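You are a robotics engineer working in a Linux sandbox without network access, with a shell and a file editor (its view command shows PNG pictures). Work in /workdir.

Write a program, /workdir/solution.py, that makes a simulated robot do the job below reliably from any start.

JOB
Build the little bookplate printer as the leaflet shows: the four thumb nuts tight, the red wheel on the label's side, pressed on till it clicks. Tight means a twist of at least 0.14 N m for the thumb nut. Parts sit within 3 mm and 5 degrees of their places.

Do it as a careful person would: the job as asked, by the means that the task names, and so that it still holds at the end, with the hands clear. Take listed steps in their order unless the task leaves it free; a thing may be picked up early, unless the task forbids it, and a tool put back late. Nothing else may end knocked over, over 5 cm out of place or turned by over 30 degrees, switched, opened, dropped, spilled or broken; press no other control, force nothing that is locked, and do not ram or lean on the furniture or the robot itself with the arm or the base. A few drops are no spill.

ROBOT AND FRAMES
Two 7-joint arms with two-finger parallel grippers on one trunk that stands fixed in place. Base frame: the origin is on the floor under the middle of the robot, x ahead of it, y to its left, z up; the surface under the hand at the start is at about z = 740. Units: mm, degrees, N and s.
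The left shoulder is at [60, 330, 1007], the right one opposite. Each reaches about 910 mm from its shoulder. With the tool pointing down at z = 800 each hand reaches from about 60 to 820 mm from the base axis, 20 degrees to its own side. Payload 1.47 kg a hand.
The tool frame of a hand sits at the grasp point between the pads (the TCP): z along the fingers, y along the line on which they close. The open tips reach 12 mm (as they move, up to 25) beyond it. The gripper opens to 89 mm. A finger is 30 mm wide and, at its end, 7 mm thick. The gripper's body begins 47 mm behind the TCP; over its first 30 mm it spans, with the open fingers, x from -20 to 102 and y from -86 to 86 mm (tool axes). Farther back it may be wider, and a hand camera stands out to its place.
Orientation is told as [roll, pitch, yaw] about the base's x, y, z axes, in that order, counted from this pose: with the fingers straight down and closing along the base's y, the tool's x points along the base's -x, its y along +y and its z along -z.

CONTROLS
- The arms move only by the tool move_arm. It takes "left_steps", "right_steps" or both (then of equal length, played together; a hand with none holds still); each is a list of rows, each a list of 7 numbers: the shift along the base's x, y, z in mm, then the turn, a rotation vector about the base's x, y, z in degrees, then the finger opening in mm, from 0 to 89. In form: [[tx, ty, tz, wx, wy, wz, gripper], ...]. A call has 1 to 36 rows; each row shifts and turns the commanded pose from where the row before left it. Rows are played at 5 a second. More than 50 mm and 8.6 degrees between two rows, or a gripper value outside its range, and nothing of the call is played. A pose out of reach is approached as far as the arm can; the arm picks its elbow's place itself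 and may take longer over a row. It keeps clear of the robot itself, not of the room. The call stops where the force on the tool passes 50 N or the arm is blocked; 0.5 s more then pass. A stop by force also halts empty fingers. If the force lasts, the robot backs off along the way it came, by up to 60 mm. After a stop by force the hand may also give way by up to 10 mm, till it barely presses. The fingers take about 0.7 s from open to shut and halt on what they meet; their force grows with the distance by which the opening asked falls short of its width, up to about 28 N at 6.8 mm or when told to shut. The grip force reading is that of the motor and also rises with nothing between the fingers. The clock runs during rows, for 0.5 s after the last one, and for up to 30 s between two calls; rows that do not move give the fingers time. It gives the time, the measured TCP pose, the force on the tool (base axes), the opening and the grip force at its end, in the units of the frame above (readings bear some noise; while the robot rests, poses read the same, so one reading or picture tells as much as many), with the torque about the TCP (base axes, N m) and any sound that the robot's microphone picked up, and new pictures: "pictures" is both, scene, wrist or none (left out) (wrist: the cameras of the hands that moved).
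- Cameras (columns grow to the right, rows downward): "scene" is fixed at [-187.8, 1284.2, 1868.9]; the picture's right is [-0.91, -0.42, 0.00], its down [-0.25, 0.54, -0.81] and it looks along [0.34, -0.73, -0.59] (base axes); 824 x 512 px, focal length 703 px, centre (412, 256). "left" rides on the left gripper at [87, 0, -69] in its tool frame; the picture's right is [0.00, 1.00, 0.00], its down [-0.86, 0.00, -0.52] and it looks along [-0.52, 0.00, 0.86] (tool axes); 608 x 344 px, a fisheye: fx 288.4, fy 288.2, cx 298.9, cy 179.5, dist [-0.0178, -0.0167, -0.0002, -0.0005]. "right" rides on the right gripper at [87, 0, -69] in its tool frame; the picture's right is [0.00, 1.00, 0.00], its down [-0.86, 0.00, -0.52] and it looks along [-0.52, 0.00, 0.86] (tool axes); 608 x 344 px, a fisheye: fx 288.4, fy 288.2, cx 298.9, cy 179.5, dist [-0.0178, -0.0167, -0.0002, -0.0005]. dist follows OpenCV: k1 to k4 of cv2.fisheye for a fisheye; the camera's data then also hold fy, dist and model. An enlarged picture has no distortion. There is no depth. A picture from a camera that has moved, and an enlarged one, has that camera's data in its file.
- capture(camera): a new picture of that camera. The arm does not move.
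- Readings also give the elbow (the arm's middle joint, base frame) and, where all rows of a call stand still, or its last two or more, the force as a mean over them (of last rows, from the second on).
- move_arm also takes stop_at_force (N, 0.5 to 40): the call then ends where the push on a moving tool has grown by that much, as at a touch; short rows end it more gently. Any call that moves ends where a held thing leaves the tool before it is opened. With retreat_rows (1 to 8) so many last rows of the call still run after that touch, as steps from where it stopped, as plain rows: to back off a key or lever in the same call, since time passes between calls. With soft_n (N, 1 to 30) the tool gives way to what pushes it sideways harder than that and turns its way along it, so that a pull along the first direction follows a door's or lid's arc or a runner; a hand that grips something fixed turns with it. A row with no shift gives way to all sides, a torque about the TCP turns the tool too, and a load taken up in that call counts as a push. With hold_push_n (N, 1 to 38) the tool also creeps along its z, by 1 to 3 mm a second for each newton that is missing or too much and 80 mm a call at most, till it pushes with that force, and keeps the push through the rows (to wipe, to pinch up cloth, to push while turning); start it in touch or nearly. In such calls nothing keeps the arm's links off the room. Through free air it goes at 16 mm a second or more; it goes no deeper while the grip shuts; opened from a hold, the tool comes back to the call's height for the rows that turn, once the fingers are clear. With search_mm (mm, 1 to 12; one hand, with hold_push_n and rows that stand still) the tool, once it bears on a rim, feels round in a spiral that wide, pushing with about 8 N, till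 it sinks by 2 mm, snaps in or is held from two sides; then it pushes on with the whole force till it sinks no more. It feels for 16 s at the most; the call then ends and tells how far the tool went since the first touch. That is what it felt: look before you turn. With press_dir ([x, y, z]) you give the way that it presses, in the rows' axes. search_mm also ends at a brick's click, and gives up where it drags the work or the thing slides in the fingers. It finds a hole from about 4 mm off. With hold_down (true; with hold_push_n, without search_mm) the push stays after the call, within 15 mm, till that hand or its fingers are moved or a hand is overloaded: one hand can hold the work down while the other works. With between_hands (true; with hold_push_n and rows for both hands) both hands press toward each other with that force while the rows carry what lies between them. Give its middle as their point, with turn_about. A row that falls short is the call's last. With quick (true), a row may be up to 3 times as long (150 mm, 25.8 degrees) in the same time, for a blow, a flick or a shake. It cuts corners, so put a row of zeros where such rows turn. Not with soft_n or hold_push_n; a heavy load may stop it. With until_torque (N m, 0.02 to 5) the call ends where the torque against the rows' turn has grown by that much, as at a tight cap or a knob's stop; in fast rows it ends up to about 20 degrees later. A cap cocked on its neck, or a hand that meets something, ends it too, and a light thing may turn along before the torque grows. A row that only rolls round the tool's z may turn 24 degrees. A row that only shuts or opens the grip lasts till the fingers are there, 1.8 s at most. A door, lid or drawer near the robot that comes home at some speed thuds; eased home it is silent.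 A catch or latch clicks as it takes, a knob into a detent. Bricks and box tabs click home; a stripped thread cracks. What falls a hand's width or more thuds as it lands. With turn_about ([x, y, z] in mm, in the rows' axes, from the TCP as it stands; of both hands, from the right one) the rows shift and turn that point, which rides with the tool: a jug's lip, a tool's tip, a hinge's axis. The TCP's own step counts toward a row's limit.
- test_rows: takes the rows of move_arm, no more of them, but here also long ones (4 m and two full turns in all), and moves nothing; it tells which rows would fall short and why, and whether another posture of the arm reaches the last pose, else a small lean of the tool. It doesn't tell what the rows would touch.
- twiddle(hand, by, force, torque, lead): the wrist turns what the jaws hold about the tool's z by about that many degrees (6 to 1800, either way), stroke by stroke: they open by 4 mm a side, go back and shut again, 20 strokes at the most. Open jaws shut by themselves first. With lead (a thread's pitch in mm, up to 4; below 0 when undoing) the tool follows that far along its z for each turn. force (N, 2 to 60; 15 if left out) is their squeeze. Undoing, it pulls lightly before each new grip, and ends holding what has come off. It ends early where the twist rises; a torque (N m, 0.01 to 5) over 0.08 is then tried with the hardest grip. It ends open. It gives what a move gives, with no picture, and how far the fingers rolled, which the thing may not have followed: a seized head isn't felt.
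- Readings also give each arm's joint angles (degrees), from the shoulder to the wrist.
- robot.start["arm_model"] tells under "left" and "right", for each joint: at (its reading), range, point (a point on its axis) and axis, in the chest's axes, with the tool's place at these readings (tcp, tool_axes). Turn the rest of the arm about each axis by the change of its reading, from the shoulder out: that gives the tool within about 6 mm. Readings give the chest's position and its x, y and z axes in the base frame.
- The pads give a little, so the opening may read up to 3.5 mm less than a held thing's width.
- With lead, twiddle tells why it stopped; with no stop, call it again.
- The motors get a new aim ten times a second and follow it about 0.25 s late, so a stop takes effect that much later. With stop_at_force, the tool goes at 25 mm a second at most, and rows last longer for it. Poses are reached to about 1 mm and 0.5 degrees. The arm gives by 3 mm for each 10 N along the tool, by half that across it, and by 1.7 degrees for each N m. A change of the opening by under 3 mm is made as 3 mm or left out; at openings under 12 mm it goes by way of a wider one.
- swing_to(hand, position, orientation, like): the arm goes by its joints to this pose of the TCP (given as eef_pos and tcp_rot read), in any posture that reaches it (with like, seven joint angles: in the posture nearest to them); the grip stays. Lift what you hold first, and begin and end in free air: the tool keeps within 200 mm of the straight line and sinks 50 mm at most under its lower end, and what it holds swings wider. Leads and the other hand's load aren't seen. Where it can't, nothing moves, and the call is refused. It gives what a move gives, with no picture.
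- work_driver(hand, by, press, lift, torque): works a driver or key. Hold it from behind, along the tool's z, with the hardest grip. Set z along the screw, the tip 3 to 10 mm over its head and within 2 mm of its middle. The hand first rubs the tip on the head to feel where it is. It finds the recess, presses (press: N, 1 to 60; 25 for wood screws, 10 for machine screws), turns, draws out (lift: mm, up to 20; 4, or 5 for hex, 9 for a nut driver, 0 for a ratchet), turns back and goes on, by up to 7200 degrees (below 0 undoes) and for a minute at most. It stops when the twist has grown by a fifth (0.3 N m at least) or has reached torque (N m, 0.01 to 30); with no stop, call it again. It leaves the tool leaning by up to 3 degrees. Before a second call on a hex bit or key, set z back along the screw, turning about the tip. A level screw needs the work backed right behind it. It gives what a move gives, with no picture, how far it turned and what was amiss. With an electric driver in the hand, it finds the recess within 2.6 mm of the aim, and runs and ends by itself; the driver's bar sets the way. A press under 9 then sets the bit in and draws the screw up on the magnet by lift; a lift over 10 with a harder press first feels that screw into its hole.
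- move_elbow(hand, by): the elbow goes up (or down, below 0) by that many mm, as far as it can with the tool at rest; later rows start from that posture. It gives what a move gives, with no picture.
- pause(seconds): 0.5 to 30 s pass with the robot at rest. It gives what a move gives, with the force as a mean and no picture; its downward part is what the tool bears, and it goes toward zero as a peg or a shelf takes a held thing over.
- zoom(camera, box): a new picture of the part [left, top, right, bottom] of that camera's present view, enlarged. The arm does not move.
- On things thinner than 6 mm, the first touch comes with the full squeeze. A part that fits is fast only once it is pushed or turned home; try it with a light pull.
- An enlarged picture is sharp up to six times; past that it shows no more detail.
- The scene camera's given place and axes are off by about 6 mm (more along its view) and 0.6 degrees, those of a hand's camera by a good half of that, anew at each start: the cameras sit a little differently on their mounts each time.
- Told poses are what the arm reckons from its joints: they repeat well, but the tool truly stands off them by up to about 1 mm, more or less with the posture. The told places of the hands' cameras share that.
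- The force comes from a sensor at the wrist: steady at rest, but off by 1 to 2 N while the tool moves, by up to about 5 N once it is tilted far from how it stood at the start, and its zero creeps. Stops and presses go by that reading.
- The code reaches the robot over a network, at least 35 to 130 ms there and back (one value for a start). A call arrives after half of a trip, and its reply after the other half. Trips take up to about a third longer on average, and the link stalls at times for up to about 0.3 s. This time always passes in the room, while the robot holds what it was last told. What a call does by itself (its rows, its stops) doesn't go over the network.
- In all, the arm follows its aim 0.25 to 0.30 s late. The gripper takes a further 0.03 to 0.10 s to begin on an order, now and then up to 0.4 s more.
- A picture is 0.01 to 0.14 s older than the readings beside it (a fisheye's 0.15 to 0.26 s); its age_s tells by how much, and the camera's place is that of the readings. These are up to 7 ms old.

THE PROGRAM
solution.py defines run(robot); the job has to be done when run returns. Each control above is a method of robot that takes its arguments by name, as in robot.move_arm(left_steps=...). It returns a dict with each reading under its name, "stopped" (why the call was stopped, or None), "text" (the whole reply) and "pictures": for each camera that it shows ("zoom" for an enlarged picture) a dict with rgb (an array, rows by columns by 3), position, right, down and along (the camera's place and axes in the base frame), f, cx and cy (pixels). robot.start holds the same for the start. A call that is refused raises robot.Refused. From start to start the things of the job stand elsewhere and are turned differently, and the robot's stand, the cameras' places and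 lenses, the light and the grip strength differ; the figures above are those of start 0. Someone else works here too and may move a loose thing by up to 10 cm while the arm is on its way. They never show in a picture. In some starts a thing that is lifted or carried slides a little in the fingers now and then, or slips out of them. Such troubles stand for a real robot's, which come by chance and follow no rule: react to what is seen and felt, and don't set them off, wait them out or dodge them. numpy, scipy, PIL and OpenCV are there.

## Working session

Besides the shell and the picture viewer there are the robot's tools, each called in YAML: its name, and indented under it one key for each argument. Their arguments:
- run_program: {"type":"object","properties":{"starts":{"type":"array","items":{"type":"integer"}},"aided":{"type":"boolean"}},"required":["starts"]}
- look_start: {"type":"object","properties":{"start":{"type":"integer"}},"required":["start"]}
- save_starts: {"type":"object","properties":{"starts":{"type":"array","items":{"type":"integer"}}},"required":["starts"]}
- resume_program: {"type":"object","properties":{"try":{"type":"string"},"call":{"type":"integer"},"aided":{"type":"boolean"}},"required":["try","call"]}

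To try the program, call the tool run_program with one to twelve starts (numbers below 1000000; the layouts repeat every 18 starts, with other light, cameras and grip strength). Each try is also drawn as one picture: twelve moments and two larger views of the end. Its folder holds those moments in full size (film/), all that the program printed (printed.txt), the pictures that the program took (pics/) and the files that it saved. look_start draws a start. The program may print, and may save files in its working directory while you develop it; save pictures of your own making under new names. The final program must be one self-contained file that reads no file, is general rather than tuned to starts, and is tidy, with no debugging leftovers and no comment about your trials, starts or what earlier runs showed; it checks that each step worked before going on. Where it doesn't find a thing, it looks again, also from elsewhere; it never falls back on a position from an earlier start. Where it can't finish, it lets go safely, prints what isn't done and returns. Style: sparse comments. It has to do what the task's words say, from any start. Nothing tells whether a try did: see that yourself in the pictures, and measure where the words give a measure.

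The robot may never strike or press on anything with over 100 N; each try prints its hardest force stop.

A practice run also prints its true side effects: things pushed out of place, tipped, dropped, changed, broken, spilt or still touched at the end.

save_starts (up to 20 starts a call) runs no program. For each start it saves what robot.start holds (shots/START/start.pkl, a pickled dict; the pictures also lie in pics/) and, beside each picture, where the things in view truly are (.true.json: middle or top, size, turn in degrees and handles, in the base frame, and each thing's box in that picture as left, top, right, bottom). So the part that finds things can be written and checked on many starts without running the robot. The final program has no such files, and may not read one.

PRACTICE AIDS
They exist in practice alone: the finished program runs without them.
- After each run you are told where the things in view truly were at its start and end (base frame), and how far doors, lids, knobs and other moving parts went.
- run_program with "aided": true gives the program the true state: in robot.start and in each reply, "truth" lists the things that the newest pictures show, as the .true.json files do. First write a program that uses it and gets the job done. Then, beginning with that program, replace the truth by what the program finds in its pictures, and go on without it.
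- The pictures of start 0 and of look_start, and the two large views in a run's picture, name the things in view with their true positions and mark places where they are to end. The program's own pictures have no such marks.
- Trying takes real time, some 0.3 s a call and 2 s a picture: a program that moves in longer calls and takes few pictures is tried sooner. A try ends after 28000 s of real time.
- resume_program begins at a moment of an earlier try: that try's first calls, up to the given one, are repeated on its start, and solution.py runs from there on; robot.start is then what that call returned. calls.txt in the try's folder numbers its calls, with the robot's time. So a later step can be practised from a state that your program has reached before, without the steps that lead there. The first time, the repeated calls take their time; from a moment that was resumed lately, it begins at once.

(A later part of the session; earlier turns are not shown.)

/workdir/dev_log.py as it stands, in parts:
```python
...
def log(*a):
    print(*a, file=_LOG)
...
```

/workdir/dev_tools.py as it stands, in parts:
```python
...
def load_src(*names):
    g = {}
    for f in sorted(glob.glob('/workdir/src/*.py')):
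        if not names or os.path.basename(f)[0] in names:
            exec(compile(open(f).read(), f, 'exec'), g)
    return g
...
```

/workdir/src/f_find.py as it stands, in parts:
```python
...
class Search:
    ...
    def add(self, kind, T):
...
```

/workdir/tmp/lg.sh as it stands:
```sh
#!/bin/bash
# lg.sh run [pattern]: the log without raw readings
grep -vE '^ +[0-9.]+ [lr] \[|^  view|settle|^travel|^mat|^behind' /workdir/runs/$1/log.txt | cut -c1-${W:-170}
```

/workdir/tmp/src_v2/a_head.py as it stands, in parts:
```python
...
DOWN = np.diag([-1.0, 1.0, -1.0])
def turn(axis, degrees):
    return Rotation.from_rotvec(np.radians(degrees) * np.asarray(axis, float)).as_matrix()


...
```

```bash
cd /workdir && grep -n -B3 -A28 "did not get there" runs/022_start8/log.txt | cut -c1-230 | sed -n 1,60p; W=200 tmp/lg.sh 022_start8 | sed -n 15,70p
```

```text
569-    944.6 r [ 331.2 -479.3 1059.5] yaw -89.8 [ 0.1 -0.2] F [0.6 0.3 0.6] M [-0.05  0.11  0.  ] gap 39.2 q [   5  -38  -24  132  -15   84 -103] 
570-travel right [277.14 304.51 832.56] cost 0 top 1060
571-    950.0 r [280.3 238.2 851.1] yaw -4.4 [  0.  -27.6] F [0.4 0.1 0.7] M [-0.01  0.1  -0.01] gap 39.2 q [ 52  36  32  95 -54  63 -68] 
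572:TROUBLE the arm did not get there
573-    951.1 r [280.5 237.7 851.2] yaw -4.4 [  0.  -27.6] F [ 0.6 -0.1  0.6] M [0.01 0.13 0.01] gap 39.2 q [ 52  36  32  95 -54  63 -68] 
574-    951.9 r [280.1 237.7 852.1] yaw -4.4 [  0.  -27.6] F [0.5 0.  0.7] M [-0.01  0.12 -0.01] gap 39.2 q [ 52  36  32  95 -54  63 -68] 
575-    953.1 r [279.8 236.7 906.3] yaw -4.4 [ -0.  -27.5] F [0.7 0.1 0.8] M [-0.02  0.14 -0.01] gap 39.2 q [ 51  31  34  93 -50  67 -72] 
576-travel right [428.67  93.95 994.19] cost 0 top 994
577-    958.2 r [428.4  94.9 994.7] yaw 269.8 [-0.1 12.3] F [0.5 0.2 0.7] M [-0.06  0.08  0.01] gap 88.8 q [ 19  12  30 103   3  58 -44] 
578-  view 80 right [428.4  94.9 994.7] 88.8
579-travel right [528.25 -26.05 994.19] cost 0 top 995
580-    960.8 r [529.  -25.7 993.8] yaw -90.0 [ 0.  11.8] F [0.5 0.4 0.6] M [-0.09  0.09  0.02] gap 88.8 q [  8  13  23 100   6  62 -62] 
581-  view 81 right [529.  -25.7 993.8] 88.8
582-travel right [ 427.82 -146.05  994.19] cost 0 top 994
583-    963.6 r [ 427.6 -146.5  993.8] yaw -90.0 [ 0.  12.3] F [0.5 0.1 0.7] M [-0.07  0.08  0.02] gap 88.8 q [  2 -16  17 130  18  63 -79] 
584-  view 82 right [ 427.6 -146.5  993.8] 88.8
585-travel right [ 527.4  -266.04  994.19] cost 0 top 994
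586-    966.2 r [ 527.2 -266.2  994.8] yaw -89.9 [ 0.1 11.7] F [0.7 0.4 0.7] M [-0.08  0.12  0.03] gap 88.8 q [ -5  -1   7 114  13  67 -93] 
587-  view 83 right [ 527.2 -266.2  994.8] 88.8
588-travel right [ 426.98 -386.04  994.19] cost 0 top 995
589-    968.8 r [ 427.  -385.4  994.5] yaw 269.9 [-0.  11.9] F [0.6 0.3 0.8] M [-0.08  0.1   0.02] gap 88.8 q [ -14  -18   -1  130   12   71 -109] 
590-  view 84 right [ 427.  -385.4  994.5] 88.8
591-travel right [ 330. -480. 1060.] cost 0 top 1060
592-    971.5 r [ 330.6 -480.3 1060.4] yaw 270.0 [0.1 0.3] F [0.7 0.2 0.9] M [-0.03  0.11  0.01] gap 88.8 q [ -20  -34   -6  132   -3   82 -115] 
593-travel left [ 426.33   -7.47 1000.86] cost 0 top 1060
594-    976.3 l [ 425.4   -7.6 1000. ] yaw 90.2 [-0.3 11.9] F [-1.5  0.9  0. ] M [-0.13 -0.21  0.02] gap 88.8 q [-12  -3  50 116  13  59 -57] 
595-  view 85 left [ 425.4   -7.6 1000. ] 88.8
596-travel left [ 526.76  112.53 1000.86] cost 0 top 1001
597-    978.9 l [ 527.7  112.3 1001.2] yaw 89.8 [ 0.3 12.1] F [-1.2  0.6  0.2] M [-0.08 -0.17  0.02] gap 88.8 q [-19   6  41 108   8  64 -72] 
598-  view 86 left [ 527.7  112.3 1001.2] 88.8
599-travel left [ 427.18  232.53 1000.86] cost 0 top 1001
600-    981.5 l [ 427.   232.1 1000.2] yaw 89.8 [ 0.1 12. ] F [-1.3  0.8 -0.3] M [-0.12 -0.18  0.02] gap 88.8 q [-26 -24  30 132  25  70 -98] 
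--
621-    1011.9 r [ 329.5 -479.9 1060.6] yaw 269.9 [0.2 0.2] F [0.2 0.1 1. ] M [-0.02  0.04  0.01] gap 40.0 q [ -15  -34  -10  132   -6   82 -113] 
622-travel right [277.36 304.61 832.56] cost 0 top 1061
623-    1017.1 r [284.4 194.9 863.7] yaw -9.4 [ -0.09 -26.1 ] F [0.6 0.7 0.7] M [-0.09  0.13 -0.04] gap 40.0 q [ 33  36  52 102 -60  69 -61] 
624:TROUBLE the arm did not get there
625-    1018.2 r [284.6 194.4 863.9] yaw -9.4 [  0.  -26.1] F [0.3 0.5 1. ] M [-0.07  0.11 -0.03] gap 40.0 q [ 33  36  52 102 -59  69 -61] 
626-    1020.1 r [271.6 196.5 891.1] yaw -9.4 [ -0.28 -26.  ] F [0.4 0.2 0.8] M [-0.02  0.1  -0.02] gap 40.0 q [ 22  52  78  99 -75  89 -56] 
627-    1021.0 r [272.1 196.  905.7] yaw -9.3 [ -0.28 -26.  ] F [1.1 0.5 0.5] M [-0.08  0.16 -0.05] gap 40.0 q [ 21  51  79  99 -74  90 -57] 
628-travel right [428.67  93.95 994.19] cost 0 top 994
629-    1025.8 r [427.7  94.4 994.7] yaw -89.9 [ 0.2 12.2] F [0.7 0.3 0.7] M [-0.07  0.12  0.02] gap 88.8 q [-20  52  94 100 -50  75 -10] 
630-  view 90 right [427.7  94.4 994.7] 88.8
631-travel right [528.25 -26.05 994.19] cost 0 top 995
632-    1028.5 r [528.3 -26.2 994.1] yaw -90.0 [-0.2 11.8] F [0.5 0.3 0.5] M [-0.07  0.1   0.02] gap 88.8 q [-34  57  96  96 -51  80 -26] 
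633-  view 91 right [528.3 -26.2 994.1] 88.8
634-travel right [ 427.82 -146.05  994.19] cost 0 top 994
635-    1031.3 r [ 427.4 -145.8  993.4] yaw 270.0 [ 0.2 11.9] F [0.5 0.4 0.9] M [-0.1   0.08  0.02] gap 88.8 q [-69  63 116 127 -48  82 -25] 
636-  view 92 right [ 427.4 -145.8  993.4] 88.8
637-travel right [ 527.4  -266.04  994.19] cost 0 top 994
638-    1033.9 r [ 527.6 -265.9  995.1] yaw 269.8 [-0.3 11.9] F [0.5 0.4 0.7] M [-0.09  0.09  0.01] gap 88.8 q [-71  67 109 110 -53  90 -44] 
639-  view 93 right [ 527.6 -265.9  995.1] 88.8
640-travel right [ 426.98 -386.04  994.19] cost 0 top 995
641-    1036.5 r [ 427.1 -385.9  993.8] yaw 269.8 [ 0. 12.] F [0.4 0.3 1. ] M [-0.08  0.08  0.01] gap 88.8 q [-98  77 120 126 -51  98 -52] 
642-  view 94 right [ 427.1 -385.9  993.8] 88.8
643-travel right [ 330. -480. 1060.] cost 0 top 1060
644-    1039.1 r [ 330.  -480.1 1059.7] yaw -89.8 [-0.1  0.3] F [0.3 0.5 0.8] M [-0.08  0.05  0.  ] gap 88.8 q [-113   77  136  126  -48  116  -62] 
645-swing right [-113.3   76.9  136.1  125.6  -48.4  116.   -62.2]
646-    1043.4 r [ 330.2 -479.7 1059.8] yaw 269.9 [0. 0.] F [0.3 0.1 0.9] M [-0.02  0.05  0.  ] gap 88.8 q [ -15  -34  -10  132   -6   82 -113] 
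647-travel left [ 426.33   -7.47 1000.86] cost 0 top 1060
find nut False [364.88 169.15 757.5 ] [ 0. -0.  1.] merit 1.94 filled 0.81 share 0.96 True 2500
find nut False [455.99 225.88 757.5 ] [0. 0. 1.] merit 1.92 filled 0.80 share 0.94 True 2500
find nut False [329.77 366.84 752.61] [-0.7   0.    0.71] merit 1.66 filled 0.77 share 0.90 False 2257
find nut False [323.08 307.66 752.8 ] [-1.  0. -0.] merit 1.40 filled 0.62 share 0.87 True 1953
base [502.3   27.36 748.87] [ -0.07  -0.03 -83.02] 0.80
label [np.float32(0.15931301), np.float32(-0.14326873)]
===== bearing
plan bearing ('5.1', array([387.18, 465.3 , 760.  ]), 'left', array([-0. ,  0. , 27.7]), array([ 0.,  0., -1.]), (30, 30), 97)
look bearing [387.42 465.67 760.  ] [0.25 0.37 0.  ] [-0.    0.    0.05] 0.95 True
base [502.51  27.33 748.76] [  0.07  -0.02 -83.01] 0.91
in hand bearing [-0.34  0.03 -0.32] [-0.44 -0.2   0.21] 0.98
lower bearing 0 -1.3
base [502.22  27.17 749.1 ] [  0.05   0.01 -83.05] 0.91
check bearing [0.39 0.3  0.  ] [0.   0.   0.34] 0.92
STATE bearing1 clock 111.6
===== bearing
plan bearing ('5.4', array([580.  , 203.45, 760.  ]), 'left', array([-0. ,  0. , 27.7]), array([ 0.,  0., -1.]), (30, 30), 97)
look bearing [580.27 202.89 760.  ] [ 0.27 -0.55  0.  ] [-0. -0. -0.] 0.99 True
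base [502.09  27.81 748.99] [  0.03   0.07 -83.29] 0.91
in hand bearing [-0.48 -0.05 -0.18] [ 0.12 -0.3  -0.01] 0.93
lower bearing 0 -1.1
base [502.02  27.47 749.11] [  0.     0.05 -83.14] 0.90
check bearing [-0.27  0.24 -0.  ] [ 0.   -0.   -0.11] 0.92
STATE bearing2 clock 135.0
===== short roller
plan short roller ('2.7', array([ 546.69, -195.89,  767.  ]), 'right', array([ 0. ,  0. , 15.7]), array([ 0.,  0., -1.]), (46, 46), 187)
look short roller [ 546.6  -195.61  767.  ] [-0.09  0.28  0.  ] [-0.    0.    0.01] 0.92 True
base [502.41  28.23 748.76] [ -0.06  -0.11 -82.78] 0.88
in hand short roller [-0.01 -0.06 -0.42] [ 0.    0.64 -0.08] 0.88
lower short roller 0 1.8
base [502.29  28.26 748.8 ] [ -0.05  -0.09 -82.84] 0.89
check short roller [ 0.12 -0.23  0.  ] [ 0.   -0.   -0.16] 0.80
STATE short_roller1 clock 164.9
===== block
plan block ('2.9', array([518.  , 206.39, 772.  ]), 'left', array([ 0. ,  0. , 35.2]), array([ 0.,  0., -1.]), (30, 30), 97)
swing right [ 39.3 -53.8 -42.3 129.2 -33.3  95.1 -82.2]
look block [518.02 205.92 772.  ] [ 0.02 -0.47  0.  ] [-0.    0.    0.08] 1.00 True
base [502.29  27.02 748.81] [  0.02  -0.   -83.03] 0.87
in hand block [ 0.04  0.22 -0.46] [-0.95  0.03  0.02] 0.90
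lower block 0 1.4
base [502.25  27.26 749.2 ] [  0.01   0.   -82.95] 0.80
check block [-0.24  0.55  0.  ] [-0.   -0.    0.29] 0.93
STATE block1 clock 195.0
===== block
plan block ('2.8', array([494.98, 420.91, 772.  ]), 'left', array([ 0. ,  0. , 35.2]), array([ 0.,  0., -1.]), (30, 30), 97)
look block [495.41 420.33 772.  ] [ 0.44 -0.58  0.  ] [ 0.   -0.    0.03] 1.00 True
base [502.05  27.02 748.98] [ -0.06   0.   -83.13] 0.86
in hand block [ 0.41  0.17 -0.61] [-0.77  0.01  0.05] 0.92
lower block 0 1.3
base [502.17  27.76 748.69] [  0.05   0.08 -83.14] 0.72
check block [ 0.48  0.86 -0.  ] [ 0.   -0.    0.03] 0.96
STATE block2 clock 219.9
===== plate
plan plate ('7.7', array([ 391.77, -216.11,  761.  ]), 'left', array([-59.  ,   0.  ,  18.93]), array([ 0.,  0., -1.]), (70, 70), 97)
look plate [ 390.61 -215.67  761.  ] [-1.16  0.43  0.  ] [ 0.   -0.   -0.24] 1.00 True
base [501.98  27.08 749.  ] [  0.     0.   -83.12] 0.75
```

```bash
cd /workdir && cat > tmp/post2.py <<'E'
import sys,re; sys.path[:0]=['/workdir']
from dev_tools import *
G=load_src(); globals().update(G)
np.set_printoptions(precision=0,suppress=True,linewidth=200)
rows=[]
for f in sorted(glob.glob('runs/0[12]*/log.txt')):
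    goal=None
    for l in open(f):
        m=re.match(r'travel (\w+) \[(.*?)\]',l)
        if m: goal=(m[1],np.array(m[2].split(),float)); continue
        m=re.match(r' +[\d.]+ ([lr]) \[(.*?)\] yaw (\S+) \[(.*?)\].* q \[(.*?)\]',l)
        if m and goal and goal[0][0]==m[1]:
            p=np.array(m[2].split(),float); t=np.array(m[4].split(),float); R=turn(Z,float(m[3]))@turn([*t,0],1)@DOWN
            s=1 if m[1]=='l' else -1
            w=p-200*R[:,2]; w2=goal[1]-200*R[:,2]
            rows.append((f[5:-8],m[1],np.linalg.norm(p-goal[1]),w*[1,s,1],np.linalg.norm(w-[60,-330*s,1007]),p,m[5]))
    
            goal=None
print(len(rows))
print('by x');
for r in sorted(rows,key=lambda r:r[3][0])[:40]: print(r[0],r[1],'%.0f'%r[2],r[3],'%.0f'%r[4],r[5],r[6])
print('by other shoulder')
seen=set()
for r in sorted(rows,key=lambda r:r[4])[:80]:
    k=(r[0],tuple(np.rint(r[3]/20)))
    if k not in seen: print(r[0],r[1],'%.0f'%r[2],r[3],'%.0f'%r[4],r[5],r[6])
    seen.add(k)
E
python3 tmp/post2.py; grep -n "aside\|plan nut" runs/022_start8/log.txt | head -8 | cut -c1-220
```

```text
1477
by x
022_start8 r 25 [ 180. -279. 1014.] 131 [278. 281. 840.]  52  45  37  86 -62  66 -70
022_start8 r 25 [ 181. -280. 1013.] 131 [279. 280. 838.]  47  49  46  85 -68  71 -68
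022_start8 r 22 [ 181. -281. 1013.] 131 [278. 283. 838.]  53  45  36  85 -61  65 -70
022_start8 r 21 [ 183. -282. 1012.] 132 [280. 285. 837.]  46  51  48  84 -70  72 -68
022_start8 r 69 [ 188. -245. 1028.] 155 [280. 238. 851.]  52  36  32  95 -54  63 -68
022_start8 r 64 [ 188. -249. 1028.] 153 [281. 243. 851.]  48  38  37  94 -57  65 -67
022_start8 r 63 [ 188. -249. 1027.] 153 [281. 243. 850.]  48  39  38  94 -57  65 -67
022_start8 r 62 [ 188. -249. 1028.] 153 [281. 244. 851.]  46  40  40  93 -59  66 -66
022_start8 r 64 [ 189. -249. 1027.] 153 [281. 243. 849.]  50  38  35  94 -56  64 -68
022_start8 r 65 [ 190. -248. 1028.] 155 [282. 243. 850.]  53  36  30  94 -53  62 -69
022_start8 r 114 [ 198. -210. 1043.] 186 [284. 195. 864.]  33  36  52 102 -60  69 -61
022_start8 r 114 [ 199. -210. 1043.] 187 [285. 196. 863.] -62 -35 130 106   1  47 -96
022_start8 r 116 [ 199. -208. 1044.] 189 [284. 193. 863.]  -55  -40  121  107   11   47 -104
022_start8 r 115 [ 199. -208. 1044.] 188 [284. 193. 864.]  -55  -40  121  106   11   48 -103
022_start8 r 112 [ 199. -210. 1043.] 187 [285. 197. 863.]  -57  -39  123  106    9   47 -102
022_start8 r 113 [ 199. -213. 1044.] 186 [285. 196. 864.]  -57  -40  123  105    9   48 -102
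022_start0 r 2 [ 231. -303. 1024.] 174 [299. 297. 836.]  66  46  13  75 -34  61 -84
022_start0 r 1 [ 269. -297. 1035.] 213 [304. 296. 838.]  60  47  18  72 -26  62 -94
021_start1 r 1 [275.  99. 977.] 481 [416. -62. 840.]  125   32  -75  162    5  -27 -116
022_start0 r 0 [276.  21. 976.] 413 [417. -57. 839.]  31   5  21 142 -81  44 113
018_start37 r 38 [ 278.   96. 1016.] 479 [412. -85. 868.] -74  22 114 153 -98  40 -43
021_start6 r 1 [287. 127. 976.] 511 [428. -90. 839.]   33   -1    1  149 -132   19  -12
022_start8 r 2 [ 287. -272. 1027.] 235 [315. 337. 840.]  48  46  28  83 -33  37 -68
022_start2 r 0 [ 289. -113. 1006.] 316 [388.  96. 832.]  -62  -36  119  123    5   29 -108
021_start9 r 1 [ 295.   26. 1105.] 438 [344. -27. 911.]   50  -12    2  142  -16   42 -116
022_start8 l 1 [ 305.    5. 1105.] 426 [354.  10. 911.]   55   -7   -2  137  -18   44 -109
022_start13 r 1 [ 325. -129.  977.] 334 [467.  93. 840.]  27  33  38 110 -82  64 106
022_start8 r 2 [ 328.  481. 1260.] 891 [ 329. -481. 1060.]  -18  -34   -8  132   -5   82 -114
021_start0 l 2 [ 328.  479. 1259.] 888 [ 328.  479. 1059.]    7  -39  -26  132  -16   84 -102
022_start12 r 2 [ 328.  480. 1260.] 890 [ 328. -480. 1060.]  22 -44 -35 131 -24  88 -93
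020_start53 r 1 [ 328.  481. 1260.] 891 [ 329. -480. 1060.]  21 -44 -34 131 -23  88 -94
017_start37 r 1 [ 328.  479. 1260.] 889 [ 329. -480. 1060.]  30 -48 -38 130 -28  90 -89
021_start9 l 1 [ 328.  482. 1260.] 891 [ 329.  481. 1060.]  16 -42 -32 131 -20  86 -97
022_start8 r 2 [ 328.  482. 1260.] 891 [ 329. -481. 1060.] -112   78  137  126  -49  118  -62
022_start15 l 1 [ 328.  479. 1261.] 889 [ 330.  479. 1061.]  22 -44 -35 131 -24  88 -94
021_start9 l 1 [ 328.  480. 1260.] 890 [ 329.  480. 1060.]    1  -37  -22  132  -13   83 -105
022_start2 r 1 [ 328.  479. 1261.] 890 [ 330. -480. 1061.]    7  -39  -26  131  -16   84 -102
021_start0 r 2 [ 328.  480. 1260.] 890 [ 328. -480. 1060.]  25 -46 -36 130 -25  89 -92
019_start20 l 1 [ 329.  481. 1260.] 891 [ 329.  480. 1060.]  25 -45 -36 130 -25  89 -92
022_start15 r 1 [ 329.  480. 1259.] 890 [ 330. -480. 1059.]  -18  -34   -8  132   -4   81 -114
by other shoulder
022_start8 r 25 [ 180. -279. 1014.] 131 [278. 281. 840.]  52  45  37  86 -62  66 -70
022_start8 r 64 [ 188. -249. 1028.] 153 [281. 243. 851.]  48  38  37  94 -57  65 -67
022_start0 r 2 [ 231. -303. 1024.] 174 [299. 297. 836.]  66  46  13  75 -34  61 -84
022_start8 r 113 [ 199. -213. 1044.] 186 [285. 196. 864.]  -57  -40  123  105    9   48 -102
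022_start8 r 114 [ 198. -210. 1043.] 186 [284. 195. 864.]  33  36  52 102 -60  69 -61
022_start0 r 1 [ 269. -297. 1035.] 213 [304. 296. 838.]  60  47  18  72 -26  62 -94
022_start8 r 2 [ 287. -272. 1027.] 235 [315. 337. 840.]  48  46  28  83 -33  37 -68
021_start9 l 1 [ 346. -212. 1050.] 313 [ 346. -211.  850.]  34  40  37  88 -26  61 -13
022_start2 r 0 [ 289. -113. 1006.] 316 [388.  96. 832.]  -62  -36  119  123    5   29 -108
021_start9 r 2 [ 369. -270. 1049.] 317 [369. 270. 849.]  45  52  30  65 -25  69  15
022_start13 r 1 [ 325. -129.  977.] 334 [467.  93. 840.]  27  33  38 110 -82  64 106
021_start0 l 1 [ 393. -260. 1050.] 343 [ 393. -260.  850.]  55  50  10  64  -8  67 -26
022_start0 l 1 [ 394. -259. 1049.] 344 [ 394. -260.  849.]  47  51  24  64 -20  68 -20
022_start8 l 1 [ 392. -158. 1050.] 376 [ 392. -158.  850.]  55  30   1  96   0  54 -34
021_start9 r 1 [ 404. -175. 1049.] 380 [404. 174. 849.]  39  36  21  90 -14  58 -26
021_start9 r 1 [ 413. -179. 1050.] 386 [407. 175. 850.]  39  37  21  86 -14  61 -27
022_start0 l 1 [ 386. -118. 1047.] 391 [ 386. -119.  847.]  30  26  27 106 -15  51 -26
021_start0 l 1 [ 387. -119. 1047.] 391 [ 387. -119.  847.]  43  24  13 106  -7  51 -32
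017_start37 l 1 [ 388. -119. 1046.] 392 [ 388. -118.  846.]  23  29  35 105 -20  53 -23
021_start1 l 1 [ 388. -120. 1047.] 392 [ 389. -118.  847.]  20  30  39 105 -23  54 -21
015_start1 l 1 [ 389. -117. 1046.] 394 [ 389. -118.  846.]  22  29  36 105 -21  52 -23
016_start21 r 0 [ 338.  -50. 1046.] 397 [338.  49. 846.]  51  10   3 126  -1  44 -36
022_start8 r 1 [ 386. -104. 1045.] 398 [386. 103. 846.]  18  28  40 108 -22  52 -22
021_start9 r 0 [ 337.  -46. 1049.] 399 [338.  48. 849.]  36  10  18 127  -4  44 -33
022_start8 r 0 [ 385. -102. 1053.] 400 [385. 103. 853.]  17  26  40 109 -21  52 -22
021_start0 r 1 [ 382.  -90. 1076.] 408 [383.  90. 876.]  61  17  -9 111   3  52  -4
022_start0 r 0 [ 383.  -89. 1077.] 409 [382.  89. 877.]  59  17  -7 111   3  53  -4
022_start0 r 0 [276.  21. 976.] 413 [417. -57. 839.]  31   5  21 142 -81  44 113
021_start9 r 2 [ 404.  -88. 1048.] 422 [370.  88. 851.]  55  22  -5 108  11  58  44
021_start6 r 2 [ 444. -152. 1015.] 423 [483. 244. 842.]  49  39   5  94  13  18 -27
021_start6 r 1 [ 408.  -88. 1049.] 426 [409.  84. 849.]  25  24  28 108 -16  52  24
022_start8 l 1 [ 305.    5. 1105.] 426 [354.  10. 911.]   55   -7   -2  137  -18   44 -109
022_start13 r 1 [ 461. -183. 1077.] 433 [462. 183. 877.]  39  42  20  73 -14  67  42
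022_start0 r 1 [ 467. -174.  998.] 436 [514. 203. 806.]  59  46 -10  83   3  37  20
022_start2 l 0 [ 421. -108. 1110.] 437 [468. -94. 916.]   66   22  -18  100   -8   53 -112
021_start9 r 1 [ 295.   26. 1105.] 438 [344. -27. 911.]   50  -12    2  142  -16   42 -116
022_start8 r 0 [ 482. -211. 1008.] 439 [490. 225. 808.]  45  54  11  64 -10  58  -4
021_start9 r 1 [ 469. -174. 1077.] 443 [469. 174. 877.]  46  40   7  75  -5  65 -36
022_start13 l 1 [ 447. -112. 1049.] 447 [ 448. -112.  850.]  40  30  11  97  -7  54 -37
021_start9 l 1 [ 499. -224. 1049.] 453 [ 500. -190.  852.]   44   68   30   32  -33   92 -121
021_start9 l 0 [ 420.  -60. 1097.] 458 [420. -60. 897.]  29  16  20 109  -7  56   6
022_start12 r 88 [439. -66. 974.] 463 [506. -22. 807.]  -2  53  64 103 -77  87 -63
016_start37 r 1 [ 388.    0. 1046.] 467 [387.  -1. 846.]  53   9  -8 128   2  44 -46
021_start9 l 0 [ 466. -101. 1074.] 470 [ 466. -101.  874.]  34  29  15  94  -9  58 -40
022_start2 r 1 [ 487. -130. 1004.] 471 [487. 132. 804.] -95 -57 124  83  50  66  -9
022_start2 r 0 [ 491. -132. 1047.] 476 [490. 133. 848.] -95 -55 121  80  48  72  -8
021_start9 l 0 [ 474. -101. 1074.] 478 [ 474. -102.  874.]  35  30  14  92  -8  58 -39
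018_start37 r 38 [ 278.   96. 1016.] 479 [412. -85. 868.] -74  22 114 153 -98  40 -43
021_start9 l 1 [ 420.  -30. 1112.] 480 [420. -30. 912.]  28  11  18 113  -4  56 -44
021_start1 r 1 [275.  99. 977.] 481 [416. -62. 840.]  125   32  -75  162    5  -27 -116
021_start16 r 1 [ 479. -133. 1151.] 485 [526. 120. 957.]   29   34   28   78  -30   69 -103
022_start13 r 0 [ 440.  -31. 1049.] 485 [439.  31. 849.]   7  23  39 113 -19  50 -33
021_start16 r 1 [ 480. -133. 1149.] 485 [526. 120. 955.]   28   34   29   77  -31   69 -103
021_start1 l 0 [ 426.  -71. 1195.] 486 [ 427. -113.  999.]  -7  24  65  99 -17  61 -29
021_start9 r 0 [ 519. -175. 1048.] 486 [518. 174. 848.]  38  52  18  61 -15  69  -6
022_start15 r 0 [ 524. -185. 1042.] 487 [528. 236. 848.]  18  71  66  58 -57  67 -18
452:plan nut ('2.7', array([364.88, 169.15, 757.5 ]), 'left', array([ 0.  ,  0.  , 20.11]), array([ 0.,  0., -1.]), (39.5, 39.5), 157)
481:plan nut ('2.8', array([455.99, 225.88, 757.5 ]), 'left', array([ 0.  ,  0.  , 20.11]), array([ 0.,  0., -1.]), (39.5, 39.5), 142)
510:plan nut None
511:aside nut [329.77 366.84 752.61] [-0.7   0.    0.71] -> [488.93 223.32 760.55] [-0.51  0.29  0.81] [0. 0. 1.] 21.6 10.7 right 25.5 pitch 21 5
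531:plan nut ('2.8', array([488.93, 223.32, 757.5 ]), 'left', array([ 0.  ,  0.  , 20.11]), array([ 0.,  0., -1.]), (39.5, 39.5), 157)
562:plan nut None
563:aside nut [323.08 307.66 752.8 ] [-1.  0. -0.] -> [529.21 303.18 760.58] [-0.59  0.    0.81] [0. 0. 1.] 25.7 13.2 right 25.5 pitch 30 24
612:plan nut None
```

```bash
cd /workdir && cat tmp/mock.py; cat tmp/all_mock.sh; W=200 tmp/lg.sh 022_start15 | grep -n -B14 -A3 "does not go in" | cut -c1-170 | sed -n 1,90p
```

```text
"""Kinematic dry run of the whole job: planning, travel and clearances only."""
import sys,time; sys.path[:0]=['/workdir','/workdir/tmp']
from col import *
import pickle,os,traceback
np.set_printoptions(precision=1,suppress=True,linewidth=170)
V='-v' in sys.argv
def lg(*a):
    if a[0]=='aside':
        JOB[0].asides=getattr(JOB[0],'asides',[])+[JOB[0].now]
        if JOB[0].asides.count(JOB[0].now)>3: raise Trouble('loop')
    if V or a[0] in ('aside','TROUBLE') : print('   ',*a,flush=True)
G['log']=lg; G['save_state']=lambda *a:None
class R:
    class Refused(Exception): pass
clock=[0]; JOB=[None]; warned={}
def warn(key,txt):
    if key not in warned: warned[key]=1; print('  !!',txt,flush=True)
def play(self,rows,**o):
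    job=JOB[0]
    for row in rows:
        assert np.linalg.norm(row[:3])<=50.01 and np.linalg.norm(row[3:6])<=8.6 and 0<=row[6]<=89,row
        self.T=pose(self.T[:3,3]+row[:3],turn(np.array(row[3:6],float),1)@self.T[:3,:3]); self.opening=row[6]
        self.gap=max(row[6],self.stopw) if self.stopw else row[6]
        clock[0]+=max(0.2,np.linalg.norm(row[:3])/25 if 'stop_at_force' in o else 0)
        q=self.solve(self.T,0)
        if q is None: warn((job.now,'reach'),f'{job.now}: unreachable {self.name} {self.at} yaw {split_yaw(self.T[:3,:3])[0]:.0f} tilt {angle(self.T[:3,2],-Z):.0f} in {sys._getframe(2).f_code.co_name}')
        else: self.joints=q
        if job.bench and any(row[:6]):
            room=job.room(job.target); c=clearance(self.boxes(),room)
            if c<0 and sys._getframe(2).f_code.co_name not in('pull_support',): warn((job.now,'hit'),f'{job.now}: hand hit {c:.1f} {self.name} {self.at} in {sys._getframe(2).f_code.co_name}')
            if self.held and sys._getframe(2).f_code.co_name=="fly":
                c=clearance(job.load(self),room)
                if c<1: warn((job.now,'load'),f'{job.now}: load hit {c:.1f} {self.name} {self.at}')
            other=job.arms[1-job.arms.index(self)]
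            if clearance(self.boxes(),other.boxes())<25: warn((job.now,'arms'),f'{job.now}: arms near {self.at} {other.at}')
    clock[0]+=0.6
    return False
def grip(self,gap):
    job=JOB[0]
    self.stopw=gap+8 if gap<self.gap-5 else 0
    play(self,[[0]*6+[gap]]*2)
def swing(self,T): self.T=T; self.joints=self.solve(T); clock[0]+=4; print('    swing')
Arm.play=play; Arm.grip=grip; Arm.swing=swing; Arm.stopw=0
class Mock(Job):
    target=None; now='start'
    def look_at(self,arm,thing): self.target=thing; clock[0]+=1
    def look_in_hand(self,arm): clock[0]+=1
    def look_at_base(self,arm,spread=4):
        clock[0]+=1
        uv=arm.pixels(corners(SHAPES['base'].placed(self.base)[:1])); ins=((uv>0)&(uv<[608,344])).all(1).mean()
        if ins<.5: warn((self.now,'basevis'),f'{self.now}: base corners in view {ins}')
    def check(self,arm,kind,place):
        self.look_at_base(arm)
        uv=arm.pixels(corners(SHAPES[kind].placed(self.base@place))); ins=((uv>0)&(uv<[608,344])).all(1).mean()
        if ins<.4: warn((self.now,'partvis'),f'{self.now}: part in view {ins}')
    def survey(self,views=None,needed=None): raise SystemExit
    def screw(self,arm,tool): arm.go(tool(0),pace=4); arm.held=None; clock[0]+=120; return True
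    def press_on(self,arm,tool): arm.go(tool(0),pace=4); return True
    def lay_down(self,arm,goal,gap):
        self.travel(arm, shifted(goal, 25 * Z) @ inv(arm.hold)); arm.go(goal@inv(arm.hold)); self.let_go(arm,gap)
    def find_label(self):
        near = self.base @ pose(R=turn(Z, 0 if self.base[0, 1] > 0 else 180))
        arm = self.gaze(apply(near, (0, -45, 7)), [heading(near[:3, 1]) + a for a in (0,20,-20,40,-40)], 45, 290)
        if not arm: print('  !! no gaze')
        self.base=self.base@pose(R=turn(Z,0 if self.base[:3,1]@self.true[:3,1]>0 else 180))
    def step(self,kind):
        self.now=kind+str([k for k,_ in self.built].count(kind)); t=time.time(); r=super().step(kind); self.times.append((self.now,round(time.time()-t,1))); return r
    def begin(self):
        for arm in self.arms: arm.go(hand_pose((400, 250 * arm.side, 1090), 0), gap=89, settle=1)
        S=self.S; th,o=truth(S); self.true=[T for k,T,_ in th if k=='base'][0]
        self.bench=Bench.__new__(Bench)
        if os.path.exists(f'tmp/found{S}.pkl'):
            d=pickle.load(open(f'tmp/found{S}.pkl','rb')); self.bench.__dict__.update(d['bench']); self.base=d['base']; self.loose=[Thing(*t) for t in d['loose']]
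        else:
            d=pickle.load(open(f'tmp/found0.pkl','rb'))['bench']; sh=np.append(o-truth(0)[1],0)
            for k in ('table','solid','behind'): d[k]=[(shifted(B,sh),h) for B,h in d[k]]
            d['mat']=shifted(d['mat'],sh); self.bench.__dict__.update(d); self.base=self.true
            for k,T,_ in th:
                if k!='base' and not any(t.kind==k and np.linalg.norm((t.T-T)[:2,3])<15 for t in self.loose): self.loose.append(Thing(k,T))
        Arm.view=lambda *a:None; self.tiles()
        for thing in self.loose:
            if thing.kind in SPACERS and thing.T[2, 3] > self.bench.top + RESTS[thing.kind][0][1] + 1:
                self.spacers += thing.boxes(shifted(thing.T, -8 * Z))
    def insist(self,action,kind,tries=1):
        return action()
def reason(job,arm,T,width,room,way):
    if T[2,2]>-0.4: return 'tilt'
    if not 24<arm.wound(T)<336: return 'wound'
    gap=min(89,width+5); poses=way(T)
    for P in [T]+poses+[back(T,20)]:
        c=clearances(arm.boxes(P,gap),room,8)
        if c.min()<=.8: return 'hit(%d)'%c.argmin()
    for n,P,sp in (('T',T,1),('p0',poses[0],.7),('p-1',poses[-1],.7)):
        if arm.solve(P,sp) is None:
            q=arm.solve(P,-5); return 'ik-%s %s'%(n,None if q is None else np.flatnonzero((q<arm.limits[:,0]+sp*SPARE)|(q>arm.limits[:,1]-sp*np.minimum(SPARE,22)))+1)
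    return 'ok'
def why(job):
    import collections
    kind=job.now[:-1]
    if kind not in dict(STEPS): return
    place=dict(STEPS)[kind][int(job.now[-1])]; way=job.way(kind); print('   base',job.base[:3,3],heading(job.base[:3,0]),'mat',job.bench.mat[:3,3])
    goals=[shifted(job.base@place@pose(R=R),LET_GO.get(kind,0)*Z) for R in turns(kind)]
    for th in job.loose:
        if th.kind!=kind: continue
        room=job.room(th)
        for arm in job.arms:
            gs=GRASPS[kind]
            print('   ',th.T[:3,3],arm.name,'take',dict(collections.Counter(reason(job,arm,th.T@g.G,g.width,room,upward) for g in gs)))
            print('        put',dict(collections.Counter(reason(job,arm,P@g.G,g.width,room,way) for g in gs[::(7 if kind in ROUND else 1)] for P in goals)))
for S in [int(a) for a in sys.argv[1:] if a.isdigit()]:
    r=R(); r.start=pickle.load(open(f'shots/{S}/start.pkl','rb'))
    job=JOB[0]=Mock(r); job.S=S; job.times=[]; warned.clear(); clock[0]=0; t=time.time(); print('== layout',S,flush=True)
    try: job.build(); [job.park(a) for a in job.arms]
    except Trouble as e:
        print('  FAILED at',job.now,e); why(job)
    except Exception: traceback.print_exc()
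    print('  sim %.0f s, compute %.0f s'%(clock[0],time.time()-t),[x for x in job.times if x[1]>6],flush=True)
cd /workdir
(OMP_NUM_THREADS=1 timeout 560 python3 tmp/mock.py 0 2 4 6 8 10 12 14 16 > tmp/o1.txt 2>&1 & OMP_NUM_THREADS=1 timeout 560 python3 tmp/mock.py 1 3 5 7 9 11 13 15 17 > tmp/o2.txt 2>&1; wait); cat tmp/o1.txt tmp/o2.txt | cut -c1-220
87-lower block 0 63.1
88-lower block 1 63.1
89-lower block 2 63.2
90-lower block 3 63.3
91-lower block 4 63.3
92-lower block 5 63.1
93-base [643.41 -71.86 748.94] [  0.1    0.04 -89.21] 0.82
94-in hand block [-0.02  0.01 -0.1 ] [-0.03 -0.15 -0.01] 0.97
95-lower block 0 63.3
96-lower block 1 63.2
97-lower block 2 63.3
98-lower block 3 63.4
99-lower block 4 63.2
100-lower block 5 63.3
101:TROUBLE the block does not go in
102-confirm plate [ 544.94 -320.04  761.  ] [-0.13 -0.16  0.  ] 0.88 True
103-confirm felt [538.02 -59.18 759.5 ] [-0.09  0.96  0.  ] 0.74 True
104-confirm long roller [ 700.21 -224.86  767.  ] [-0.03  0.01  0.  ] 0.68 True
--
139-lower block 0 77.3
140-lower block 1 63.3
141-lower block 2 63.2
142-lower block 3 63.1
143-lower block 4 63.0
144-lower block 5 63.4
145-base [643.53 -70.93 748.84] [  0.05   0.12 -89.14] 0.74
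146-in hand block [-0.08  0.04 -0.1 ] [-0.15 -0.38 -0.  ] 0.94
147-lower block 0 77.3
148-lower block 1 63.3
149-lower block 2 63.1
150-lower block 3 63.2
151-lower block 4 63.1
152-lower block 5 63.1
153:TROUBLE the block does not go in
154-swing left [ -69.4  -39.5   28.5  131.    17.7   85.2 -138.3]
155-confirm plate [ 544.82 -319.43  761.  ] [-0.13  0.61  0.  ] 0.87 True
156-confirm felt [537.83 -59.36 759.5 ] [-0.19 -0.18  0.  ] 0.81 True
--
235-lower cap 0 5.7
236-lower cap 1 5.9
237-lower cap 2 5.4
238-lower cap 3 5.7
239-lower cap 4 5.8
240-lower cap 5 5.5
241-base [643.87 -70.61 748.89] [  0.01   0.07 -89.47] 0.86
242-in hand cap [ 0.21 -0.02 -0.3 ] [ 0.04 -0.33 -0.03] 0.88
243-lower cap 0 6.0
244-lower cap 1 6.1
245-lower cap 2 5.9
246-lower cap 3 6.2
247-lower cap 4 5.8
248-lower cap 5 5.9
249:TROUBLE the cap does not go in
250-swing left [-136.6   57.   136.6  128.8  -35.8   97.7  -79.3]
251-confirm wheel [ 662.78 -398.28  769.5 ] [0.01 0.38 0.  ] 0.90 True
252-confirm nut [576.68 338.61 757.5 ] [0.09 0.03 0.  ] 0.98 True
```

```bash
cd /workdir && n=$(grep -n "lower block 0 63" runs/022_start15/log.txt | head -1 | cut -d: -f1); sed -n "$((n-22)),$((n+22))p" runs/022_start15/log.txt | cut -c1-250
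```

```text
    379.5 l [686.1 -50.9 907.9] yaw 90.8 [ 0.2 15.1] F [-0.2 -1.3 -1.5] M [ 0.01 -0.04  0.02] gap 16.0 q [ 13  62  40  42 -22  75 -53] 
    380.9 l [686.3 -50.8 903.9] yaw 90.8 [ 0.2 15.1] F [-0.8  0.2 -0.3] M [-0.09 -0.09  0.02] gap 16.0 q [ 13  62  40  42 -22  74 -54] stopped in row 4 (left hand): the force on the tool changed by as much as was asked; the commanded pose now lies on
lower block 2 63.2
    381.7 l [685.8 -50.9 906.7] yaw 90.8 [ 0.2 15. ] F [ 0.2 -0.1 -1. ] M [ 0.01 -0.1   0.02] gap 16.0 q [ 13  62  40  42 -22  74 -53] 
    382.6 l [685.8 -50.6 906.3] yaw 90.6 [-0.2 15.4] F [-0.5 -2.3 -1.1] M [-0.11 -0.04  0.01] gap 16.0 q [ 12  61  40  44 -22  73 -53] 
    384.0 l [686.5 -50.6 904. ] yaw 90.7 [-0.2 15.4] F [-0.7 -2.3  0.1] M [-0.1  -0.07  0.01] gap 16.0 q [ 12  61  40  45 -22  73 -53] stopped in row 4 (left hand): the force on the tool changed by as much as was asked; the commanded pose now lies on
lower block 3 63.3
    385.0 l [685.6 -50.4 905.5] yaw 90.6 [-0.1 15.6] F [-0.4 -3.7 -2.4] M [-0.13 -0.07  0.04] gap 16.0 q [ 11  61  40  45 -22  72 -53] 
    385.9 l [686.4 -50.5 906.3] yaw 90.9 [-0.2 15.4] F [-1.7 -4.  -1. ] M [-0.2   0.   -0.02] gap 16.0 q [ 12  61  40  44 -22  73 -53] 
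    387.2 l [687.4 -50.3 903.9] yaw 90.9 [-0.2 15.6] F [-0.7 -2.3  0.1] M [-0.08  0.01  0.01] gap 16.0 q [ 12  61  39  45 -22  72 -53] stopped in row 4 (left hand): the force on the tool changed by as much as was asked; the commanded pose now lies on
lower block 4 63.2
    388.1 l [687.2 -50.6 905.4] yaw 90.9 [ 0.1 15.2] F [-0.3 -3.9 -2.4] M [-0.2   0.   -0.01] gap 16.0 q [ 13  62  39  42 -22  74 -54] 
    389.0 l [686.2 -50.4 905.8] yaw 91.0 [-0.  15.4] F [ 1.5 -5.6 -2.3] M [-0.23 -0.08  0.04] gap 16.0 q [ 12  61  39  44 -22  73 -53] 
    390.3 l [685.9 -50.2 903.8] yaw 90.9 [-0.1 15.6] F [-0.9 -2.5 -0.3] M [-0.08  0.    0.01] gap 16.0 q [ 12  61  39  45 -22  72 -53] stopped in row 4 (left hand): the force on the tool changed by as much as was asked; the commanded pose now lies on
lower block 5 63.1
    392.4 l [685.  -48.3 929.5] yaw 90.8 [-0.29 15.  ] F [-0.4  0.3 -1.3] M [-0.02 -0.04  0.01] gap 16.0 q [ 13  60  39  41 -21  76 -54] 
  view 48 left [685.  -48.3 929.5] 16.0
base [643.36 -72.06 748.9 ] [  0.09   0.04 -89.26] 0.81
  view 49 left [685.  -48.3 929.5] 16.0
in hand block [ 0.15  0.   -0.15] [-0.05  0.32  0.04] 0.95
    394.4 l [686.2 -49.8 924.1] yaw 90.8 [-0.29 15.  ] F [-0.2  0.4 -1.4] M [-0.02 -0.02  0.  ] gap 16.0 q [ 13  61  39  41 -21  76 -54] 
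    396.4 l [686.9 -50.5 903.7] yaw 91.0 [ 0.  15.1] F [-0.3 -0.6  0.1] M [-0.04 -0.08  0.02] gap 16.0 q [ 13  62  38  43 -21  74 -54] stopped in row 7 (left hand): the force on the tool changed by as much as was asked; the commanded pose now lies on
lower block 0 63.1
    397.3 l [686.6 -50.7 906.1] yaw 91.0 [-0. 15.] F [-0.6  0.1 -1.2] M [ 0.01 -0.07  0.02] gap 16.0 q [ 13  62  38  42 -21  74 -54] 
    398.2 l [686.1 -50.5 906.5] yaw 90.9 [ 0.  15.3] F [-0.2 -2.5 -1.6] M [-0.07 -0.1   0.02] gap 16.0 q [ 12  61  38  44 -21  73 -54] 
    399.6 l [686.2 -50.3 903.7] yaw 91.0 [-0.2 15.5] F [-1.  -0.6  0.3] M [-0.03 -0.04  0.02] gap 16.0 q [ 12  61  38  45 -21  72 -53] stopped in row 4 (left hand): the force on the tool changed by as much as was asked; the commanded pose now lies on
lower block 1 63.1
    400.4 l [685.8 -50.8 905.9] yaw 90.9 [-0. 15.] F [-0.6 -1.3 -1.9] M [-0.11 -0.04  0.01] gap 16.0 q [ 13  61  38  43 -21  74 -54] 
    401.3 l [686.  -50.7 906.2] yaw 90.9 [ 0.  15.1] F [-0.8 -1.9 -2.1] M [-0.16 -0.03  0.  ] gap 16.0 q [ 13  61  38  43 -21  74 -54] 
    402.7 l [686.9 -50.5 903.8] yaw 91.0 [-0.1 15.3] F [-1.1 -1.4  0. ] M [-0.02 -0.05  0.02] gap 16.0 q [ 12  61  38  44 -21  73 -54] stopped in row 4 (left hand): the force on the tool changed by as much as was asked; the commanded pose now lies on
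lower block 2 63.2
    403.6 l [685.7 -51.  907. ] yaw 90.9 [ 0.1 14.8] F [-0.1 -2.8 -1.9] M [-0.09 -0.04  0.  ] gap 16.0 q [ 13  62  38  42 -21  74 -54] 
    404.5 l [685.8 -50.3 906.3] yaw 90.8 [-0.39 15.5 ] F [ 0.6 -5.1 -2. ] M [-0.19 -0.04  0.01] gap 16.0 q [ 12  60  38  46 -21  72 -54] 
    405.9 l [686.6 -50.4 903.9] yaw 90.8 [-0.29 15.5 ] F [-0.5 -4.6 -1.9] M [-0.13 -0.11  0.03] gap 16.0 q [ 12  61  38  45 -20  72 -54] stopped in row 4 (left hand): the force on the tool changed by as much as was asked; the commanded pose now lies 
lower block 3 63.3
    406.8 l [685.6 -50.3 905.3] yaw 90.6 [-0.2 15.3] F [ 0.3 -5.5 -3. ] M [-0.23 -0.1   0.06] gap 16.0 q [ 12  61  38  45 -20  72 -54] 
    407.7 l [686.6 -50.4 906.4] yaw 91.0 [ 0.29 15.2 ] F [-1.4 -4.7 -2.4] M [-0.29  0.   -0.02] gap 16.0 q [ 13  62  38  42 -20  74 -54] 
    409.0 l [687.4 -50.3 903.9] yaw 90.8 [-0.2 15.3] F [-0.8 -0.4 -0.1] M [-0.1  -0.02  0.02] gap 16.0 q [ 13  61  38  44 -20  73 -54] stopped in row 4 (left hand): the force on the tool changed by as much as was asked; the commanded pose now lies on
lower block 4 63.3
    409.9 l [687.3 -50.6 906.1] yaw 90.8 [-0.2 15.2] F [-0.5  0.  -1.4] M [-0.02 -0.05  0.01] gap 16.0 q [ 13  61  38  43 -20  73 -54] 
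    410.8 l [685.9 -50.6 907.3] yaw 90.9 [ 0.1 15.2] F [ 1.  -1.9 -1. ] M [-0.1  -0.1   0.02] gap 16.0 q [ 13  61  38  43 -20  74 -54] 
    412.1 l [685.7 -50.4 903.7] yaw 90.9 [-0.1 15.3] F [-0.6 -0.5  0.6] M [-0.03 -0.07  0.01] gap 16.0 q [ 12  61  38  45 -20  72 -54] stopped in row 4 (left hand): the force on the tool changed by as much as was asked; the commanded pose now lies on
lower block 5 63.1
    414.2 l [685.  -49.5 928.7] yaw 90.9 [ 0.2 15. ] F [-0.4  0.1 -1.1] M [ 0.02 -0.05  0.01] gap 16.0 q [ 15  61  37  38 -20  78 -54] 
  view 50 left [685.  -49.5 928.7] 16.0
```

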